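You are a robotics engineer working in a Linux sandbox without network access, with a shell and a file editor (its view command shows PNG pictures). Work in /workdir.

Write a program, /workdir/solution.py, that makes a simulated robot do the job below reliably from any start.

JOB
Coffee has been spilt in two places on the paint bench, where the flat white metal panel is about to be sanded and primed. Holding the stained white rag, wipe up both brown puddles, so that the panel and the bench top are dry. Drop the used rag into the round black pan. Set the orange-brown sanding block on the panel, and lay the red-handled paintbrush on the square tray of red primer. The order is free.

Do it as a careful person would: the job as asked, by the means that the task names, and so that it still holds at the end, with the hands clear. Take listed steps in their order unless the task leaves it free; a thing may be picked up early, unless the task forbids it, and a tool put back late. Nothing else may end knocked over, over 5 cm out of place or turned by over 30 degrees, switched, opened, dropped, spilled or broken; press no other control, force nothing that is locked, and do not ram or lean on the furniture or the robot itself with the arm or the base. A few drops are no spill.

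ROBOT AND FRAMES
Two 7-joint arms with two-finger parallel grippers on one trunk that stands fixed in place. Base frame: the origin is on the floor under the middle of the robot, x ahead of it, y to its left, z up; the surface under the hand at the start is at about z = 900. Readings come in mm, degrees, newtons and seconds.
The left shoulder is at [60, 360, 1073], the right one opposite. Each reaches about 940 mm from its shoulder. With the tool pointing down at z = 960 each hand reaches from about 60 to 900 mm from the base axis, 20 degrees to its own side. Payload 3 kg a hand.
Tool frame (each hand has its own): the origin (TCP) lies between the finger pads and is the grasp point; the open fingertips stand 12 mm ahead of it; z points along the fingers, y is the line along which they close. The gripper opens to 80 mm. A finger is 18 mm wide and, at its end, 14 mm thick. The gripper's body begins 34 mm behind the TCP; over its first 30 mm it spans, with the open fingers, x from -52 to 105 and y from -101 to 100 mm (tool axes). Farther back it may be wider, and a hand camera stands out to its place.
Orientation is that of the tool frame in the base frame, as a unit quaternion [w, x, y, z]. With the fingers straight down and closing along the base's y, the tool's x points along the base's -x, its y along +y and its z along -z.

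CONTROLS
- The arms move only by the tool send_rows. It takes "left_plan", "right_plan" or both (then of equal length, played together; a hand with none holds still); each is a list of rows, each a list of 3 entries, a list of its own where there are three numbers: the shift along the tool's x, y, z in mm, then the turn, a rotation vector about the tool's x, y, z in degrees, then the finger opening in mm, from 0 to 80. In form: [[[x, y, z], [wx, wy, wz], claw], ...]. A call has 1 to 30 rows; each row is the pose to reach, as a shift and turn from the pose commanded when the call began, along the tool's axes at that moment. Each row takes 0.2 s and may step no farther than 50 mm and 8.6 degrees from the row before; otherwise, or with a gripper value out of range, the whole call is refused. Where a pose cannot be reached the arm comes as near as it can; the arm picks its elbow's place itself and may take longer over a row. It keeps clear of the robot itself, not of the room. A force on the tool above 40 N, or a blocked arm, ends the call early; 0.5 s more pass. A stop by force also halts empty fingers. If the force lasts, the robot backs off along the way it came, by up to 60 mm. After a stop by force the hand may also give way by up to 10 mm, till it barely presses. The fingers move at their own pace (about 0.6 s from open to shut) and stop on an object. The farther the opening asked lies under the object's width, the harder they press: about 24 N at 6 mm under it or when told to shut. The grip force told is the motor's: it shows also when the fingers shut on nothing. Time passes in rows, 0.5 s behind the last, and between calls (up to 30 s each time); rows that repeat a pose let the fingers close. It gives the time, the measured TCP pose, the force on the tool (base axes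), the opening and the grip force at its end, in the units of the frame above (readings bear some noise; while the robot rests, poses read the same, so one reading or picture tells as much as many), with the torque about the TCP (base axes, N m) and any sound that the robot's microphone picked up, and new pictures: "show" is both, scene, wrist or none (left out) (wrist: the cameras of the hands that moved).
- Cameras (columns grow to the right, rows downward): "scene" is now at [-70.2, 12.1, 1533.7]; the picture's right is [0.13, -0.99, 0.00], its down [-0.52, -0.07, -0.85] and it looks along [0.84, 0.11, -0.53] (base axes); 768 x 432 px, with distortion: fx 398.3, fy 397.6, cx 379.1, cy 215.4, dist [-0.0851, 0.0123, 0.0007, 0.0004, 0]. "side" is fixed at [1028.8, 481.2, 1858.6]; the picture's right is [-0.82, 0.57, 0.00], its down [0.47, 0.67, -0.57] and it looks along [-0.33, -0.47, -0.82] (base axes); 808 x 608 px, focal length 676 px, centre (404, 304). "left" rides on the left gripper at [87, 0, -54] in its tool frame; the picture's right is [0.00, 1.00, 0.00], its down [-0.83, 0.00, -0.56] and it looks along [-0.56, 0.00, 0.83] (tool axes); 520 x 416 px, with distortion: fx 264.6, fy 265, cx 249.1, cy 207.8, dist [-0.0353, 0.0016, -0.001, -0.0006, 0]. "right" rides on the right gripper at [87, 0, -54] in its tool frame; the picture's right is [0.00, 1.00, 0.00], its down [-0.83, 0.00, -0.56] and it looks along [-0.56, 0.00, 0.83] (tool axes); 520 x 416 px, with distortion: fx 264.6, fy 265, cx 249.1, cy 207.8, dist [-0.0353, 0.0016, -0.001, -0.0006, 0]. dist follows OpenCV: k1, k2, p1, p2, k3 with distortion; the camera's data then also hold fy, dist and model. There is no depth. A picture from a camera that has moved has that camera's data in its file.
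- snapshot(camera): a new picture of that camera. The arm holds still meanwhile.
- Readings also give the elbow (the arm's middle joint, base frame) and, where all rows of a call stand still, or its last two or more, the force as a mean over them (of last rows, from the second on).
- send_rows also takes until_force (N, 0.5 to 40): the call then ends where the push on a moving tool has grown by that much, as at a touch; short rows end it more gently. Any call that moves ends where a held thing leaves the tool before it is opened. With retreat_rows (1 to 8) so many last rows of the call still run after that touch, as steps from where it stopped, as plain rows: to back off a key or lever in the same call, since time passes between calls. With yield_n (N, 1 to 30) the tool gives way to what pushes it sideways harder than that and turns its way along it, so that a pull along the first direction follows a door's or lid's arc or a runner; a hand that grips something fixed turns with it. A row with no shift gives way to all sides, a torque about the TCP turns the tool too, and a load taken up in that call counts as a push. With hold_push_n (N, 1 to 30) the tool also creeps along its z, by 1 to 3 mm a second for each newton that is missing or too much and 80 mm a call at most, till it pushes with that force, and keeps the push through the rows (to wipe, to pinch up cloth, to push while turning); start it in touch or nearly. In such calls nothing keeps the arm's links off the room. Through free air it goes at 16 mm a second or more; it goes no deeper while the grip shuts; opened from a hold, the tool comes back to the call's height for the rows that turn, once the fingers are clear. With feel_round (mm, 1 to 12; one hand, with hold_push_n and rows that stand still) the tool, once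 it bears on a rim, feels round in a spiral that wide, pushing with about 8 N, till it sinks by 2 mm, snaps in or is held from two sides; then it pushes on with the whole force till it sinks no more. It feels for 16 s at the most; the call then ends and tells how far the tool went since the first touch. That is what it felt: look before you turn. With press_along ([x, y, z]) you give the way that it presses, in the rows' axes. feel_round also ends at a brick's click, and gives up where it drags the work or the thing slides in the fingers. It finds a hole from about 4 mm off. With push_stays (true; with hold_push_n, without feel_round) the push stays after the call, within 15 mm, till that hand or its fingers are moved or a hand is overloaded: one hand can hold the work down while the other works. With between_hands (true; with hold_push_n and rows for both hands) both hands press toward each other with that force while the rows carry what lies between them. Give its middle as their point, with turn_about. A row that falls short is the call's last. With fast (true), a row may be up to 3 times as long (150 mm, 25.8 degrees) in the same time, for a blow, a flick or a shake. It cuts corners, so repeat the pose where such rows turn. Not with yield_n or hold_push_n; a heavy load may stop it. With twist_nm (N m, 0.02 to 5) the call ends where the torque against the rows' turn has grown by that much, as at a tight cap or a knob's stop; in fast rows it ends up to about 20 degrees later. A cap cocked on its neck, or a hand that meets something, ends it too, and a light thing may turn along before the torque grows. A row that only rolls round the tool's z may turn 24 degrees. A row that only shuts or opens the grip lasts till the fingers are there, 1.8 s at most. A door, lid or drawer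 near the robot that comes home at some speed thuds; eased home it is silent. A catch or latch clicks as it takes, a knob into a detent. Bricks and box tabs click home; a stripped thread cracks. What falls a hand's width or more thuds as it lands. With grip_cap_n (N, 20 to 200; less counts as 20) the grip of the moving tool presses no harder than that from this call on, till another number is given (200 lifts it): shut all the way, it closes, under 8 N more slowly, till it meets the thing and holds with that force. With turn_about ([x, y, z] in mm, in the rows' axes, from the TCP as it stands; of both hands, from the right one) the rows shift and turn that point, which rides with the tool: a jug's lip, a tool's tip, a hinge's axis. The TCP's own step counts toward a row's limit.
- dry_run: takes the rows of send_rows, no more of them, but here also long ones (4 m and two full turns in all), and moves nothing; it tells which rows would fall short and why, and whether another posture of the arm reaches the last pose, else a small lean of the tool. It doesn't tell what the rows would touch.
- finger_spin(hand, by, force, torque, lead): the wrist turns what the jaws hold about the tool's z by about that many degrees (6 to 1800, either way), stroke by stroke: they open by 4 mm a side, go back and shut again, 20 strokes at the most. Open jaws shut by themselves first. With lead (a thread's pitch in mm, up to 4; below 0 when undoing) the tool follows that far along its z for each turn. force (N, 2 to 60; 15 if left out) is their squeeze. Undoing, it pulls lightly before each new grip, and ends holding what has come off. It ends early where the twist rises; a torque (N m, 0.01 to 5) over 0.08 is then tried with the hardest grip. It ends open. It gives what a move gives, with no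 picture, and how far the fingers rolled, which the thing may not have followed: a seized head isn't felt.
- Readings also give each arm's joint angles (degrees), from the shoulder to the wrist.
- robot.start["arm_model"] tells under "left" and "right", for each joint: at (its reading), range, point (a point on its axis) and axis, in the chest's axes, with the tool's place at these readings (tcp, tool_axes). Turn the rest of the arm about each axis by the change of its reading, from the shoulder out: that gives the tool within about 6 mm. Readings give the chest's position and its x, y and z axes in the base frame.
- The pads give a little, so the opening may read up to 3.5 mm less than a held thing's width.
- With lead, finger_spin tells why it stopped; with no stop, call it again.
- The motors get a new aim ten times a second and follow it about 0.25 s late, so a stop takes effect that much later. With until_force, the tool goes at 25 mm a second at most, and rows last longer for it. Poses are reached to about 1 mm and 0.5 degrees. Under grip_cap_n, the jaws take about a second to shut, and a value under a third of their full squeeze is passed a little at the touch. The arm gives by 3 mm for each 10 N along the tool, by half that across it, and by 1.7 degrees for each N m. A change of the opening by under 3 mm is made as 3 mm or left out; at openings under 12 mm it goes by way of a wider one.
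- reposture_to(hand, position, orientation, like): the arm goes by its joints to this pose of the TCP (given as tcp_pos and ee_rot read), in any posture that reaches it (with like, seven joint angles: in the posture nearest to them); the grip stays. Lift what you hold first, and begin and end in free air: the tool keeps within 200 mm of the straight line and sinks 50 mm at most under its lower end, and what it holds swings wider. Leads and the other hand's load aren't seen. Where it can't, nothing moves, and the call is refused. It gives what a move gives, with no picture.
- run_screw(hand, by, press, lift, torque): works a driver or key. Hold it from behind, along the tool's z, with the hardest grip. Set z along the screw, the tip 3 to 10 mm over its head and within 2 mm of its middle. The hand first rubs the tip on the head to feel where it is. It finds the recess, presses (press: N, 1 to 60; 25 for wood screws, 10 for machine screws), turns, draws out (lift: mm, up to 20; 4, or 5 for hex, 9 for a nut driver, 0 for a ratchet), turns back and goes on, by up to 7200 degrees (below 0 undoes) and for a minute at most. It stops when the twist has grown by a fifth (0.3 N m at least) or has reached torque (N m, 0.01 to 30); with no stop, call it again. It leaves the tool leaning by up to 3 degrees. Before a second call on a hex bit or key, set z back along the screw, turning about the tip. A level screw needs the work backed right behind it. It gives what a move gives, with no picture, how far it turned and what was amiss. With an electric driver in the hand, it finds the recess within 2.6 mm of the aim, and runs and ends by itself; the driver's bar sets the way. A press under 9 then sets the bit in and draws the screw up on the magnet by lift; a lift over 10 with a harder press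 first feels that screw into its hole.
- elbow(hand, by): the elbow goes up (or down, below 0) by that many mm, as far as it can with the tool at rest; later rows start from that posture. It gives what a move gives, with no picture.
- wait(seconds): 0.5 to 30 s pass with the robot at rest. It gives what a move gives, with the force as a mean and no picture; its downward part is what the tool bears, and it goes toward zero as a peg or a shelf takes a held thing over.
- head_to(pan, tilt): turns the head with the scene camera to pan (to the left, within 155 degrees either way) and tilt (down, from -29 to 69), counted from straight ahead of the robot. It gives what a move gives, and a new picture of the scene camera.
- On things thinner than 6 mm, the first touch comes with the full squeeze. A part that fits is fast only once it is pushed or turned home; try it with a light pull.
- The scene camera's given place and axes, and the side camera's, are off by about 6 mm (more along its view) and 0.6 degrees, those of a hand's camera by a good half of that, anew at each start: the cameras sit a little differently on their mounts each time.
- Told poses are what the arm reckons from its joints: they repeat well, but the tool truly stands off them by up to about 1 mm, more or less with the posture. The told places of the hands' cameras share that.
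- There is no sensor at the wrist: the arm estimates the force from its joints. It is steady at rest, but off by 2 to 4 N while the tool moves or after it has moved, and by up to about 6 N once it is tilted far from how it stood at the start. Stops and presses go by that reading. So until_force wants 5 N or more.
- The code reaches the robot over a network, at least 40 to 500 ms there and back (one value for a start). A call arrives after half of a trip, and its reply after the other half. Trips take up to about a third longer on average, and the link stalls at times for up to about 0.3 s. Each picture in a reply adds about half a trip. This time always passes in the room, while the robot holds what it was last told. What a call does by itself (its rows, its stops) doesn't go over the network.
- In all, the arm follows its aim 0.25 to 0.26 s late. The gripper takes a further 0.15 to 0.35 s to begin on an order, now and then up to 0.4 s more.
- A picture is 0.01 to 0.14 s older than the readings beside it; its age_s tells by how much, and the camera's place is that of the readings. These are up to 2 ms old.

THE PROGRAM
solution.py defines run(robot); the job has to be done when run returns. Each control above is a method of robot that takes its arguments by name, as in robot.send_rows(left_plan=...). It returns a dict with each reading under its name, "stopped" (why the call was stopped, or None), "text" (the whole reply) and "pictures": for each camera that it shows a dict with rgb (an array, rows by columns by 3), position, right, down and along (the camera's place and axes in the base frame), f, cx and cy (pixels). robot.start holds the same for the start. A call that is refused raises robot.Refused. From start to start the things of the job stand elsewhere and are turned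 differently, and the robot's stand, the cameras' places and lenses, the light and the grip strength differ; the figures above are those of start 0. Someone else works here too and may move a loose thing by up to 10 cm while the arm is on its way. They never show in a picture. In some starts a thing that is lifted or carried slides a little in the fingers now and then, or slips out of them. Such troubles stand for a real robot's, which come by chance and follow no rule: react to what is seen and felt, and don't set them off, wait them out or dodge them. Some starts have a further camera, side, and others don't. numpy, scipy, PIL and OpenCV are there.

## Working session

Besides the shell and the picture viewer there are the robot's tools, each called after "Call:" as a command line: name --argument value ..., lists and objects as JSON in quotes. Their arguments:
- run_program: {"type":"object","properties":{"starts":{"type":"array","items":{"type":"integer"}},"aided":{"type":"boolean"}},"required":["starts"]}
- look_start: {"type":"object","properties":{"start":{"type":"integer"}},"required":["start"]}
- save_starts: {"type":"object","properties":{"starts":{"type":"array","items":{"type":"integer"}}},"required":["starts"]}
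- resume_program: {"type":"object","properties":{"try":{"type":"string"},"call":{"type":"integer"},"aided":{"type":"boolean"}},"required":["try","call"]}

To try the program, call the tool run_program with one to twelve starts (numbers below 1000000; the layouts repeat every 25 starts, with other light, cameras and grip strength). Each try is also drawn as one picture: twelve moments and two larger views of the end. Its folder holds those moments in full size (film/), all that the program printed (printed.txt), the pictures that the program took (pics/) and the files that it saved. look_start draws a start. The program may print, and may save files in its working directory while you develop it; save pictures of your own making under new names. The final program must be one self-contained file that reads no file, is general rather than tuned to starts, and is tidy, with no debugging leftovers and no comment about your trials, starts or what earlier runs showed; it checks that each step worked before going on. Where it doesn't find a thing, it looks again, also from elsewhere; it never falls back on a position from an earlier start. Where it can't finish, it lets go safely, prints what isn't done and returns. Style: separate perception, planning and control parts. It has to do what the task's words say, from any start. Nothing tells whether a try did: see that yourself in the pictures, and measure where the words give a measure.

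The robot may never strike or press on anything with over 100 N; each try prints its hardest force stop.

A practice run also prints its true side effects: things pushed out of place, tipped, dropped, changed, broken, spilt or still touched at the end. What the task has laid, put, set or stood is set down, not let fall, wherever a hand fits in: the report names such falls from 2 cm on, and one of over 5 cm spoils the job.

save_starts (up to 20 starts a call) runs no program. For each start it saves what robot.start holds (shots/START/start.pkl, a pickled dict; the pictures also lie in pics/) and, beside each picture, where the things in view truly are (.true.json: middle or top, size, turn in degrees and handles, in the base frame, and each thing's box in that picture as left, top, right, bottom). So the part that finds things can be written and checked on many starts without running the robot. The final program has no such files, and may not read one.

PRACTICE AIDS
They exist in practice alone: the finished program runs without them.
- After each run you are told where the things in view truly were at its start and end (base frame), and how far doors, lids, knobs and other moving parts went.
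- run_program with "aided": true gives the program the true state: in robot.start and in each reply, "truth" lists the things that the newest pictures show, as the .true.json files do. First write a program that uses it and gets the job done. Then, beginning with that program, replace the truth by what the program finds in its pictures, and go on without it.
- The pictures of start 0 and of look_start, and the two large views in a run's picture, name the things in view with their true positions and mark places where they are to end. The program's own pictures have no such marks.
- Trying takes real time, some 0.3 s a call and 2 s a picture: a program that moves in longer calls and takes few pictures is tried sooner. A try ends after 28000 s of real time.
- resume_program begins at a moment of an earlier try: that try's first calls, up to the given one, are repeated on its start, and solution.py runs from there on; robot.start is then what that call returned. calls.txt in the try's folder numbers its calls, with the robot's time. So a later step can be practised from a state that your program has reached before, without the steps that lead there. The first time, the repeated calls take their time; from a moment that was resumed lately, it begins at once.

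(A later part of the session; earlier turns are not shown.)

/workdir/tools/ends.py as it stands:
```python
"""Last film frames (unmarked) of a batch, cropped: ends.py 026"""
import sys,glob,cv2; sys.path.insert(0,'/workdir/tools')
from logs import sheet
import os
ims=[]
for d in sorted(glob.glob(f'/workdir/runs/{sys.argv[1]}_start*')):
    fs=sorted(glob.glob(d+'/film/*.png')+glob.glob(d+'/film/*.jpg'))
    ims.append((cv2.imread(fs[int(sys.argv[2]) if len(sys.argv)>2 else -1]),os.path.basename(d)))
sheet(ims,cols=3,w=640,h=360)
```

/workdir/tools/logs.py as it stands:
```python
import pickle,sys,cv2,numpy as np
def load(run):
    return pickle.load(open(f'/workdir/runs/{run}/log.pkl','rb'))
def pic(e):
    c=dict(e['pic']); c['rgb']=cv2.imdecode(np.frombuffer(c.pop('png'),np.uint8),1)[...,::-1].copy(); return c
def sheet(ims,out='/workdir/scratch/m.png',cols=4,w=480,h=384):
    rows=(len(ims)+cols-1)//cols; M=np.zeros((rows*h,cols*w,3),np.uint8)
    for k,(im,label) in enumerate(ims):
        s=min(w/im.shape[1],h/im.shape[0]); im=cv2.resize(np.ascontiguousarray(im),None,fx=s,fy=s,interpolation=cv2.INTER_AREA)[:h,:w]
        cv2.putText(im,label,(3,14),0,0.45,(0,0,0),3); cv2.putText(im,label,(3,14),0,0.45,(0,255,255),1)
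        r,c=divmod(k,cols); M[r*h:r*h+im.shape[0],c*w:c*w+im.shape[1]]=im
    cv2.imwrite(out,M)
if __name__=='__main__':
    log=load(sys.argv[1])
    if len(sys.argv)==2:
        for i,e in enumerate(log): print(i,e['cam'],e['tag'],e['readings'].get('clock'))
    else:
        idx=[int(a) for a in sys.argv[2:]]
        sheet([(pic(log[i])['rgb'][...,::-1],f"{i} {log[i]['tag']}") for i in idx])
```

Call:
run_program --starts '[236,237,238,239,240,241,242,243,244,245,246,247]'

```text
start 236: the program ran to its end; ended at 420 s after 171 calls; force stops 0; side effects: none; picture: runs/033_start236/film.png
truly, at the start (base frame, mm): shop rag middle [756.0, -333.0, 901.0], its own corners [[734.0, -210.0, 901.0], [634.0, -356.0, 901.0], [779.0, -452.0, 903.0], [878.0, -313.0, 901.0]], 100% lying open; oil drain pan middle [573.0, -233.0, 930.0], turned 45.0 degrees; sanding block middle [945.0, 501.0, 915.0], turned 49.0 degrees; trailer door patch middle [580.0, 28.0, 906.0], turned -135.0 degrees; paint brush middle [716.0, 271.0, 908.0], turned 18.0 degrees; primer tray middle [877.0, 156.0, 908.0], turned 45.0 degrees
truly, at the end (base frame, mm): shop rag middle [559.0, -243.0, 925.0], its own corners [[503.0, -245.0, 905.0], [592.0, -286.0, 905.0], [586.0, -240.0, 905.0], [496.0, -226.0, 905.0]], 30% lying open; oil drain pan middle [573.0, -233.0, 930.0], turned 45.0 degrees; sanding block middle [576.0, 27.0, 927.0], turned 46.0 degrees; trailer door patch middle [580.0, 28.0, 906.0], turned -135.0 degrees; paint brush middle [875.0, 154.0, 924.0], turned -180.0 degrees; primer tray middle [877.0, 156.0, 908.0], turned 45.0 degrees
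truly, parts that move: spray gun trigger turns from 0 (shut) to 22 (open) degrees: -0 at the start, -0 to -0 on the way, -0 at the end; paint mixer lid turns from 0 (shut) to 100 (open) degrees: -0 at the start, -0 to -0 on the way, -0 at the end; paint mixer timer dial turns from 0 (shut) to 180 (open) degrees: 0 at the start, 0 to 0 on the way, 0 at the end; paint bench disc drawer slides from 0 (shut) to 359 (open) mm: 0 at the start, 0 to 0 on the way, 0 at the end; paint bench buckle drawer slides from 0 (shut) to 359 (open) mm: 0 at the start, 0 to 0 on the way, 0 at the end
Setback: the paintbrush is not in the fingers
Setback: the sanding block is not in the fingers
The job is done.

start 237: the program ran to its end; ended at 381 s after 148 calls; force stops 0; side effects: none; picture: runs/033_start237/film.png
truly, at the start (base frame, mm): shop rag middle [756.0, -333.0, 901.0], its own corners [[734.0, -210.0, 901.0], [634.0, -356.0, 901.0], [779.0, -452.0, 903.0], [878.0, -314.0, 901.0]], 100% lying open; oil drain pan middle [573.0, -233.0, 930.0], turned 45.0 degrees; sanding block middle [904.0, 485.0, 915.0], turned 94.0 degrees; trailer door patch middle [580.0, 28.0, 906.0], turned -135.0 degrees; paint brush middle [721.0, 237.0, 908.0], turned -89.0 degrees; primer tray middle [877.0, 155.0, 908.0], turned 45.0 degrees
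truly, at the end (base frame, mm): shop rag middle [574.0, -240.0, 922.0], its own corners [[546.0, -196.0, 905.0], [561.0, -230.0, 905.0], [590.0, -280.0, 905.0], [588.0, -248.0, 905.0]], 26% lying open; oil drain pan middle [573.0, -233.0, 930.0], turned 45.0 degrees; sanding block middle [578.0, 25.0, 927.0], turned 45.0 degrees; trailer door patch middle [580.0, 28.0, 906.0], turned -135.0 degrees; paint brush middle [879.0, 156.0, 923.0], turned 179.0 degrees; primer tray middle [877.0, 155.0, 908.0], turned 45.0 degrees
truly, parts that move: spray gun trigger turns from 0 (shut) to 22 (open) degrees: -0 at the start, -0 to -0 on the way, -0 at the end; paint mixer timer dial turns from 0 (shut) to 180 (open) degrees: 0 at the start, 0 to 0 on the way, 0 at the end; paint mixer lid turns from 0 (shut) to 100 (open) degrees: -0 at the start, -0 to -0 on the way, -0 at the end; paint bench buckle drawer slides from 0 (shut) to 359 (open) mm: 0 at the start, 0 to 0 on the way, 0 at the end; paint bench disc drawer slides from 0 (shut) to 359 (open) mm: 0 at the start, 0 to 0 on the way, 0 at the end
The job is done.

start 238: the program ran to its end; ended at 370 s after 135 calls; force stops 0; side effects: none; picture: runs/033_start238/film.png
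truly, at the start (base frame, mm): shop rag middle [721.0, -227.0, 901.0], its own corners [[698.0, -104.0, 901.0], [599.0, -250.0, 901.0], [743.0, -346.0, 903.0], [843.0, -207.0, 901.0]], 100% lying open; oil drain pan middle [537.0, -127.0, 930.0], turned 45.0 degrees; sanding block middle [902.0, 500.0, 915.0], turned -145.0 degrees; trailer door patch middle [544.0, 134.0, 906.0], turned -135.0 degrees; paint brush middle [708.0, 329.0, 908.0], turned -140.0 degrees; primer tray middle [841.0, 262.0, 908.0], turned 45.0 degrees
truly, at the end (base frame, mm): shop rag middle [537.0, -123.0, 920.0], its own corners [[461.0, -134.0, 905.0], [593.0, -148.0, 905.0], [558.0, -128.0, 905.0], [496.0, -137.0, 908.0]], 29% lying open; oil drain pan middle [537.0, -127.0, 930.0], turned 45.0 degrees; sanding block middle [545.0, 134.0, 927.0], turned -136.0 degrees; trailer door patch middle [544.0, 134.0, 906.0], turned -135.0 degrees; paint brush middle [844.0, 263.0, 923.0], turned -135.0 degrees; primer tray middle [841.0, 262.0, 908.0], turned 45.0 degrees
truly, parts that move: spray gun trigger turns from 0 (shut) to 22 (open) degrees: -0 at the start, -0 to -0 on the way, -0 at the end; paint mixer lid turns from 0 (shut) to 100 (open) degrees: -0 at the start, -0 to -0 on the way, -0 at the end; paint mixer timer dial turns from 0 (shut) to 180 (open) degrees: 0 at the start, 0 to 0 on the way, 0 at the end; paint bench disc drawer slides from 0 (shut) to 359 (open) mm: 0 at the start, 0 to 0 on the way, 0 at the end; paint bench buckle drawer slides from 0 (shut) to 359 (open) mm: 0 at the start, 0 to 0 on the way, 0 at the end
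The job is done.

start 239: the program ran to its end; ended at 596 s after 216 calls; force stops 0; side effects: none; picture: runs/033_start239/film.png
truly, at the start (base frame, mm): shop rag middle [721.0, -369.0, 901.0], its own corners [[698.0, -246.0, 901.0], [599.0, -391.0, 901.0], [743.0, -487.0, 903.0], [843.0, -349.0, 901.0]], 100% lying open; oil drain pan middle [537.0, -269.0, 930.0], turned 45.0 degrees; sanding block middle [912.0, 240.0, 915.0], turned -78.0 degrees; trailer door patch middle [544.0, -7.0, 906.0], turned -135.0 degrees; paint brush middle [668.0, 158.0, 908.0], turned -65.0 degrees; primer tray middle [841.0, 120.0, 908.0], turned 45.0 degrees
truly, at the end (base frame, mm): shop rag middle [534.0, -279.0, 924.0], its own corners [[484.0, -280.0, 905.0], [546.0, -316.0, 905.0], [550.0, -300.0, 906.0], [470.0, -248.0, 905.0]], 29% lying open; oil drain pan middle [537.0, -269.0, 930.0], turned 45.0 degrees; sanding block middle [545.0, -4.0, 927.0], turned -135.0 degrees; trailer door patch middle [544.0, -7.0, 906.0], turned -135.0 degrees; paint brush middle [674.0, 161.0, 908.0], turned -63.0 degrees; primer tray middle [841.0, 120.0, 908.0], turned 45.0 degrees
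truly, parts that move: spray gun trigger turns from 0 (shut) to 22 (open) degrees: -0 at the start, -0 to -0 on the way, -0 at the end; paint mixer lid turns from 0 (shut) to 100 (open) degrees: -0 at the start, -0 to -0 on the way, -0 at the end; paint mixer timer dial turns from 0 (shut) to 180 (open) degrees: 0 at the start, 0 to 0 on the way, 0 at the end; paint bench buckle drawer slides from 0 (shut) to 359 (open) mm: 0 at the start, 0 to 0 on the way, 0 at the end
Setback: no way to get there
Setback: no way to get there
Setback: the left hand did not get there: None
Setback: the left hand did not get there: None
Setback: the left hand did not get there: None
Setback: the left hand did not get there: None
Setback: the left hand did not get there: None
Setback: the left hand did not get there: None
Setback: the left hand did not get there: None
Setback: the left hand did not get there: None
Not done: the paintbrush is not on the tray

start 240: the program ran to its end; ended at 428 s after 148 calls; force stops 0; side effects: none; picture: runs/033_start240/film.png
truly, at the start (base frame, mm): shop rag middle [756.0, -263.0, 901.0], its own corners [[734.0, -139.0, 901.0], [634.0, -285.0, 901.0], [779.0, -381.0, 903.0], [878.0, -243.0, 901.0]], 100% lying open; oil drain pan middle [573.0, -163.0, 930.0], turned 45.0 degrees; sanding block middle [926.0, 529.0, 915.0], turned 179.0 degrees; trailer door patch middle [580.0, 99.0, 906.0], turned -135.0 degrees; paint brush middle [725.0, 327.0, 908.0], turned -157.0 degrees; primer tray middle [877.0, 226.0, 908.0], turned 45.0 degrees
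truly, at the end (base frame, mm): shop rag middle [565.0, -169.0, 923.0], its own corners [[508.0, -163.0, 905.0], [560.0, -185.0, 905.0], [576.0, -158.0, 905.0], [511.0, -160.0, 905.0]], 28% lying open; oil drain pan middle [573.0, -163.0, 930.0], turned 45.0 degrees; sanding block middle [567.0, 93.0, 927.0], turned -150.0 degrees; trailer door patch middle [580.0, 99.0, 906.0], turned -135.0 degrees; paint brush middle [880.0, 229.0, 923.0], turned -150.0 degrees; primer tray middle [877.0, 226.0, 908.0], turned 45.0 degrees
truly, parts that move: spray gun trigger turns from 0 (shut) to 22 (open) degrees: -0 at the start, -0 to -0 on the way, -0 at the end; paint mixer lid turns from 0 (shut) to 100 (open) degrees: -0 at the start, -0 to -0 on the way, -0 at the end; paint mixer timer dial turns from 0 (shut) to 180 (open) degrees: 0 at the start, 0 to 0 on the way, 0 at the end; paint bench disc drawer slides from 0 (shut) to 359 (open) mm: 0 at the start, 0 to 0 on the way, 0 at the end; paint bench buckle drawer slides from 0 (shut) to 359 (open) mm: 0 at the start, 0 to 0 on the way, 0 at the end
Setback: the fingers met something on their way down to the paintbrush
The job is done.

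start 241: the program ran to its end; ended at 394 s after 147 calls; force stops 0; side effects: none; picture: runs/033_start241/film.png
truly, at the start (base frame, mm): shop rag middle [721.0, -298.0, 901.0], its own corners [[698.0, -175.0, 901.0], [599.0, -320.0, 901.0], [743.0, -417.0, 903.0], [843.0, -278.0, 901.0]], 100% lying open; oil drain pan middle [537.0, -198.0, 930.0], turned 45.0 degrees; sanding block middle [951.0, 317.0, 915.0], turned 179.0 degrees; trailer door patch middle [544.0, 64.0, 906.0], turned -135.0 degrees; paint brush middle [708.0, 286.0, 908.0], turned 106.0 degrees; primer tray middle [841.0, 191.0, 908.0], turned 45.0 degrees
truly, at the end (base frame, mm): shop rag middle [539.0, -205.0, 919.0], its own corners [[481.0, -228.0, 906.0], [512.0, -191.0, 905.0], [592.0, -172.0, 905.0], [536.0, -186.0, 906.0]], 34% lying open; oil drain pan middle [537.0, -198.0, 930.0], turned 45.0 degrees; sanding block middle [547.0, 54.0, 927.0], turned -135.0 degrees; trailer door patch middle [544.0, 64.0, 906.0], turned -135.0 degrees; paint brush middle [851.0, 195.0, 923.0], turned -164.0 degrees; primer tray middle [841.0, 191.0, 908.0], turned 45.0 degrees
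truly, parts that move: spray gun trigger turns from 0 (shut) to 22 (open) degrees: -0 at the start, -0 to -0 on the way, -0 at the end; paint mixer lid turns from 0 (shut) to 100 (open) degrees: -0 at the start, -0 to -0 on the way, -0 at the end; paint mixer timer dial turns from 0 (shut) to 180 (open) degrees: 0 at the start, 0 to 0 on the way, 0 at the end
Setback: the sanding block is not in the fingers
The job is done.

start 242: the program ran to its end; ended at 340 s after 138 calls; force stops 0; side effects: none; picture: runs/033_start242/film.png
truly, at the start (base frame, mm): shop rag middle [756.0, -263.0, 901.0], its own corners [[734.0, -139.0, 901.0], [634.0, -285.0, 901.0], [779.0, -381.0, 903.0], [878.0, -243.0, 901.0]], 100% lying open; oil drain pan middle [601.0, -140.0, 930.0], turned 136.0 degrees; sanding block middle [960.0, 434.0, 915.0], turned 90.0 degrees; trailer door patch middle [580.0, 99.0, 906.0], turned -135.0 degrees; paint brush middle [808.0, 439.0, 908.0], turned 43.0 degrees; primer tray middle [877.0, 226.0, 908.0], turned 45.0 degrees
truly, at the end (base frame, mm): shop rag middle [606.0, -141.0, 920.0], its own corners [[580.0, -154.0, 905.0], [673.0, -171.0, 905.0], [580.0, -84.0, 905.0], [575.0, -138.0, 906.0]], 33% lying open; oil drain pan middle [601.0, -140.0, 930.0], turned 136.0 degrees; sanding block middle [580.0, 100.0, 927.0], turned 45.0 degrees; trailer door patch middle [580.0, 99.0, 906.0], turned -135.0 degrees; paint brush middle [874.0, 228.0, 923.0], turned 15.0 degrees; primer tray middle [877.0, 226.0, 908.0], turned 45.0 degrees
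truly, parts that move: spray gun trigger turns from 0 (shut) to 22 (open) degrees: -0 at the start, -0 to -0 on the way, -0 at the end; paint mixer lid turns from 0 (shut) to 100 (open) degrees: -0 at the start, -0 to -0 on the way, -0 at the end; paint mixer timer dial turns from 0 (shut) to 180 (open) degrees: 0 at the start, 0 to 0 on the way, 0 at the end; paint bench disc drawer slides from 0 (shut) to 359 (open) mm: 0 at the start, 0 to 0 on the way, 0 at the end; paint bench buckle drawer slides from 0 (shut) to 359 (open) mm: 0 at the start, 0 to 0 on the way, 0 at the end
The job is done.

start 243: the program ran to its end; ended at 375 s after 140 calls; force stops 0; side effects: none; picture: runs/033_start243/film.png
truly, at the start (base frame, mm): shop rag middle [721.0, -298.0, 901.0], its own corners [[698.0, -175.0, 901.0], [599.0, -320.0, 901.0], [743.0, -417.0, 903.0], [843.0, -278.0, 901.0]], 100% lying open; oil drain pan middle [537.0, -198.0, 930.0], turned 45.0 degrees; sanding block middle [966.0, 471.0, 915.0], turned -143.0 degrees; trailer door patch middle [544.0, 64.0, 906.0], turned -135.0 degrees; paint brush middle [778.0, 437.0, 908.0], turned -118.0 degrees; primer tray middle [841.0, 191.0, 908.0], turned 45.0 degrees
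truly, at the end (base frame, mm): shop rag middle [531.0, -206.0, 923.0], its own corners [[482.0, -229.0, 906.0], [563.0, -244.0, 905.0], [555.0, -195.0, 905.0], [480.0, -226.0, 905.0]], 27% lying open; oil drain pan middle [537.0, -198.0, 930.0], turned 45.0 degrees; sanding block middle [543.0, 61.0, 927.0], turned -135.0 degrees; trailer door patch middle [544.0, 64.0, 906.0], turned -135.0 degrees; paint brush middle [844.0, 192.0, 923.0], turned -151.0 degrees; primer tray middle [841.0, 191.0, 908.0], turned 45.0 degrees
truly, parts that move: spray gun trigger turns from 0 (shut) to 22 (open) degrees: -0 at the start, -0 to -0 on the way, -0 at the end; paint mixer lid turns from 0 (shut) to 100 (open) degrees: -0 at the start, -0 to -0 on the way, -0 at the end; paint mixer timer dial turns from 0 (shut) to 180 (open) degrees: 0 at the start, 0 to 0 on the way, 0 at the end; paint bench disc drawer slides from 0 (shut) to 359 (open) mm: 0 at the start, 0 to 0 on the way, 0 at the end; paint bench buckle drawer slides from 0 (shut) to 359 (open) mm: 0 at the start, 0 to 0 on the way, 0 at the end
The job is done.

start 244: the program ran to its end; ended at 357 s after 132 calls; force stops 0; side effects: none; picture: runs/033_start244/film.png
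truly, at the start (base frame, mm): shop rag middle [721.0, -369.0, 901.0], its own corners [[698.0, -245.0, 901.0], [599.0, -391.0, 901.0], [743.0, -487.0, 903.0], [843.0, -349.0, 901.0]], 100% lying open; oil drain pan middle [537.0, -269.0, 930.0], turned 45.0 degrees; sanding block middle [810.0, 333.0, 915.0], turned -154.0 degrees; trailer door patch middle [544.0, -7.0, 906.0], turned -135.0 degrees; paint brush middle [682.0, 221.0, 908.0], turned -27.0 degrees; primer tray middle [841.0, 120.0, 908.0], turned 45.0 degrees
truly, at the end (base frame, mm): shop rag middle [534.0, -274.0, 925.0], its own corners [[504.0, -292.0, 905.0], [504.0, -297.0, 905.0], [605.0, -284.0, 905.0], [562.0, -263.0, 905.0]], 28% lying open; oil drain pan middle [537.0, -269.0, 930.0], turned 45.0 degrees; sanding block middle [546.0, -4.0, 927.0], turned -134.0 degrees; trailer door patch middle [544.0, -7.0, 906.0], turned -135.0 degrees; paint brush middle [845.0, 120.0, 923.0], turned 180.0 degrees; primer tray middle [841.0, 120.0, 908.0], turned 45.0 degrees
truly, parts that move: spray gun trigger turns from 0 (shut) to 22 (open) degrees: -0 at the start, -0 to -0 on the way, -0 at the end; paint mixer lid turns from 0 (shut) to 100 (open) degrees: -0 at the start, -0 to -0 on the way, -0 at the end; paint mixer timer dial turns from 0 (shut) to 180 (open) degrees: 0 at the start, 0 to 0 on the way, 0 at the end; paint bench buckle drawer slides from 0 (shut) to 359 (open) mm: 0 at the start, 0 to 0 on the way, 0 at the end
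The job is done.

start 245: the program ran to its end; ended at 389 s after 140 calls; force stops 0; side effects: none; picture: runs/033_start245/film.png
truly, at the start (base frame, mm): shop rag middle [685.0, -333.0, 901.0], its own corners [[663.0, -210.0, 901.0], [563.0, -356.0, 901.0], [708.0, -452.0, 903.0], [807.0, -314.0, 901.0]], 100% lying open; oil drain pan middle [502.0, -233.0, 930.0], turned 45.0 degrees; sanding block middle [961.0, 261.0, 915.0], turned -107.0 degrees; trailer door patch middle [509.0, 28.0, 906.0], turned -135.0 degrees; paint brush middle [675.0, 239.0, 908.0], turned -167.0 degrees; primer tray middle [806.0, 155.0, 908.0], turned 45.0 degrees
truly, at the end (base frame, mm): shop rag middle [506.0, -232.0, 926.0], its own corners [[461.0, -267.0, 905.0], [484.0, -213.0, 905.0], [553.0, -271.0, 906.0], [490.0, -184.0, 905.0]], 30% lying open; oil drain pan middle [502.0, -233.0, 930.0], turned 45.0 degrees; sanding block middle [510.0, 28.0, 927.0], turned -135.0 degrees; trailer door patch middle [509.0, 28.0, 906.0], turned -135.0 degrees; paint brush middle [805.0, 152.0, 923.0], turned -166.0 degrees; primer tray middle [806.0, 155.0, 908.0], turned 45.0 degrees
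truly, parts that move: spray gun trigger turns from 0 (shut) to 22 (open) degrees: -0 at the start, -0 to -0 on the way, -0 at the end; paint mixer lid turns from 0 (shut) to 100 (open) degrees: -0 at the start, -0 to -0 on the way, -0 at the end; paint mixer timer dial turns from 0 (shut) to 180 (open) degrees: 0 at the start, 0 to 0 on the way, 0 at the end; paint bench buckle drawer slides from 0 (shut) to 359 (open) mm: 0 at the start, 0 to 0 on the way, 0 at the end
The job is done.

start 246: the program ran to its end; ended at 422 s after 167 calls; force stops 0; side effects: none; picture: runs/033_start246/film.png
truly, at the start (base frame, mm): shop rag middle [756.0, -263.0, 901.0], its own corners [[734.0, -139.0, 901.0], [634.0, -285.0, 901.0], [779.0, -381.0, 903.0], [878.0, -243.0, 901.0]], 100% lying open; oil drain pan middle [573.0, -163.0, 930.0], turned 45.0 degrees; sanding block middle [925.0, 489.0, 915.0], turned 65.0 degrees; trailer door patch middle [580.0, 99.0, 906.0], turned -135.0 degrees; paint brush middle [795.0, 380.0, 908.0], turned 118.0 degrees; primer tray middle [877.0, 226.0, 908.0], turned 45.0 degrees
truly, at the end (base frame, mm): shop rag middle [562.0, -175.0, 919.0], its own corners [[526.0, -142.0, 905.0], [546.0, -185.0, 905.0], [632.0, -210.0, 905.0], [575.0, -173.0, 905.0]], 30% lying open; oil drain pan middle [573.0, -163.0, 930.0], turned 45.0 degrees; sanding block middle [580.0, 99.0, 927.0], turned 44.0 degrees; trailer door patch middle [580.0, 99.0, 906.0], turned -135.0 degrees; paint brush middle [879.0, 227.0, 923.0], turned -166.0 degrees; primer tray middle [877.0, 226.0, 908.0], turned 45.0 degrees
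truly, parts that move: spray gun trigger turns from 0 (shut) to 22 (open) degrees: -0 at the start, -0 to -0 on the way, -0 at the end; paint mixer lid turns from 0 (shut) to 100 (open) degrees: -0 at the start, -0 to -0 on the way, -0 at the end; paint mixer timer dial turns from 0 (shut) to 180 (open) degrees: 0 at the start, 0 to 0 on the way, 0 at the end; paint bench disc drawer slides from 0 (shut) to 359 (open) mm: 0 at the start, 0 to 0 on the way, 0 at the end
Setback: the sanding block is not in the fingers
The job is done.

start 247: the program ran to its end; ended at 420 s after 143 calls; force stops 0; side effects: none; picture: runs/033_start247/film.png
truly, at the start (base frame, mm): shop rag middle [970.0, -251.0, 901.0], its own corners [[867.0, -180.0, 901.0], [900.0, -353.0, 901.0], [1070.0, -319.0, 903.0], [1042.0, -151.0, 901.0]], 100% lying open; oil drain pan middle [770.0, -310.0, 930.0], turned 90.0 degrees; sanding block middle [731.0, 399.0, 915.0], turned -61.0 degrees; trailer door patch middle [590.0, -120.0, 906.0], turned -90.0 degrees; paint brush middle [519.0, 379.0, 908.0], turned 109.0 degrees; primer tray middle [710.0, 180.0, 908.0], turned 90.0 degrees; paint mixer lid middle [908.0, 480.0, 1157.0], turned to -0.0 degrees (shut 0.0, open 100.0); spray gun middle [990.0, 181.0, 999.0], turned -90.0 degrees; paint mixer timer dial middle [787.0, 530.0, 955.0], turned to 0.0 degrees (shut 0.0, open 180.0)
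truly, at the end (base frame, mm): shop rag middle [774.0, -320.0, 915.0], its own corners [[726.0, -259.0, 905.0], [706.0, -302.0, 905.0], [817.0, -344.0, 905.0], [808.0, -315.0, 905.0]], 39% lying open; oil drain pan middle [770.0, -310.0, 930.0], turned 90.0 degrees; sanding block middle [596.0, -119.0, 927.0], turned -89.0 degrees; trailer door patch middle [595.0, -118.0, 906.0], turned -89.0 degrees; paint brush middle [711.0, 181.0, 923.0], turned 90.0 degrees; primer tray middle [710.0, 180.0, 908.0], turned 90.0 degrees
truly, parts that move: paint mixer lid turns from 0 (shut) to 100 (open) degrees: -0 at the start, -0 to -0 on the way, -0 at the end; paint mixer timer dial turns from 0 (shut) to 180 (open) degrees: 0 at the start, 0 to 0 on the way, 0 at the end; spray gun trigger turns from 0 (shut) to 22 (open) degrees: -0 at the start, -0 to -0 on the way, -0 at the end; paint bench disc drawer slides from 0 (shut) to 359 (open) mm: 0 at the start, 0 to 0 on the way, 0 at the end; paint bench buckle drawer slides from 0 (shut) to 359 (open) mm: 0 at the start, 0 to 0 on the way, 0 at the end
The job is done.
```

```bash
cd /workdir; cmp solution.py scratch/final_v5.py && echo same; export OMP_NUM_THREADS=1; python3 tools/ends.py 033; python3 tools/dry.py 033; ls runs/033_start239; cat runs/033_start239/printed.txt; cat runs/033_start239/calls.txt | tail -80
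```

```text
same
calls.txt
film
film.png
pics
printed.txt
solution.py
Setback: no way to get there
Setback: no way to get there
Setback: the left hand did not get there: None
Setback: the left hand did not get there: None
Setback: the left hand did not get there: None
Setback: the left hand did not get there: None
Setback: the left hand did not get there: None
Setback: the left hand did not get there: None
Setback: the left hand did not get there: None
Setback: the left hand did not get there: None
Not done: the paintbrush is not on the tray
137 389.1 s send_rows
138 394.4 s send_rows
139 394.8 s snapshot
140 397.8 s send_rows
141 398.1 s snapshot
142 401.0 s send_rows
143 401.4 s snapshot
144 405.0 s send_rows
145 405.3 s snapshot
146 411.9 s send_rows
147 419.1 s send_rows
148 422.6 s send_rows
149 422.9 s snapshot
150 426.5 s send_rows
151 426.9 s snapshot
152 433.1 s send_rows
153 435.2 s send_rows
154 435.6 s snapshot
155 437.6 s send_rows
156 441.4 s send_rows
157 441.8 s snapshot
158 444.5 s send_rows
159 446.5 s send_rows
160 452.0 s send_rows
161 453.1 s send_rows
162 454.8 s send_rows
163 456.1 s send_rows
164 457.2 s send_rows
165 458.9 s send_rows
166 460.2 s send_rows
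167 461.3 s send_rows
168 462.9 s send_rows
169 464.3 s send_rows
170 465.4 s send_rows
171 467.0 s send_rows
172 472.9 s send_rows
173 475.5 s send_rows
174 477.5 s send_rows
175 480.0 s send_rows
176 487.2 s send_rows
177 492.5 s send_rows
178 492.9 s snapshot
179 496.4 s send_rows
180 496.8 s snapshot
181 502.8 s send_rows
182 510.0 s send_rows
183 513.5 s send_rows
184 513.8 s snapshot
185 517.5 s send_rows
186 517.8 s snapshot
187 524.5 s send_rows
188 526.6 s send_rows
189 527.0 s snapshot
190 529.0 s send_rows
191 533.1 s send_rows
192 533.4 s snapshot
193 536.1 s send_rows
194 538.2 s send_rows
195 543.8 s send_rows
196 544.9 s send_rows
197 546.5 s send_rows
198 548.0 s send_rows
199 549.0 s send_rows
200 550.7 s send_rows
201 552.1 s send_rows
202 553.1 s send_rows
203 554.8 s send_rows
204 556.2 s send_rows
205 557.2 s send_rows
206 558.9 s send_rows
207 564.8 s send_rows
208 567.4 s send_rows
209 569.4 s send_rows
210 571.7 s send_rows
211 578.9 s send_rows
212 584.3 s send_rows
213 584.7 s snapshot
214 588.3 s send_rows
215 588.7 s snapshot
216 595.4 s send_rows
```

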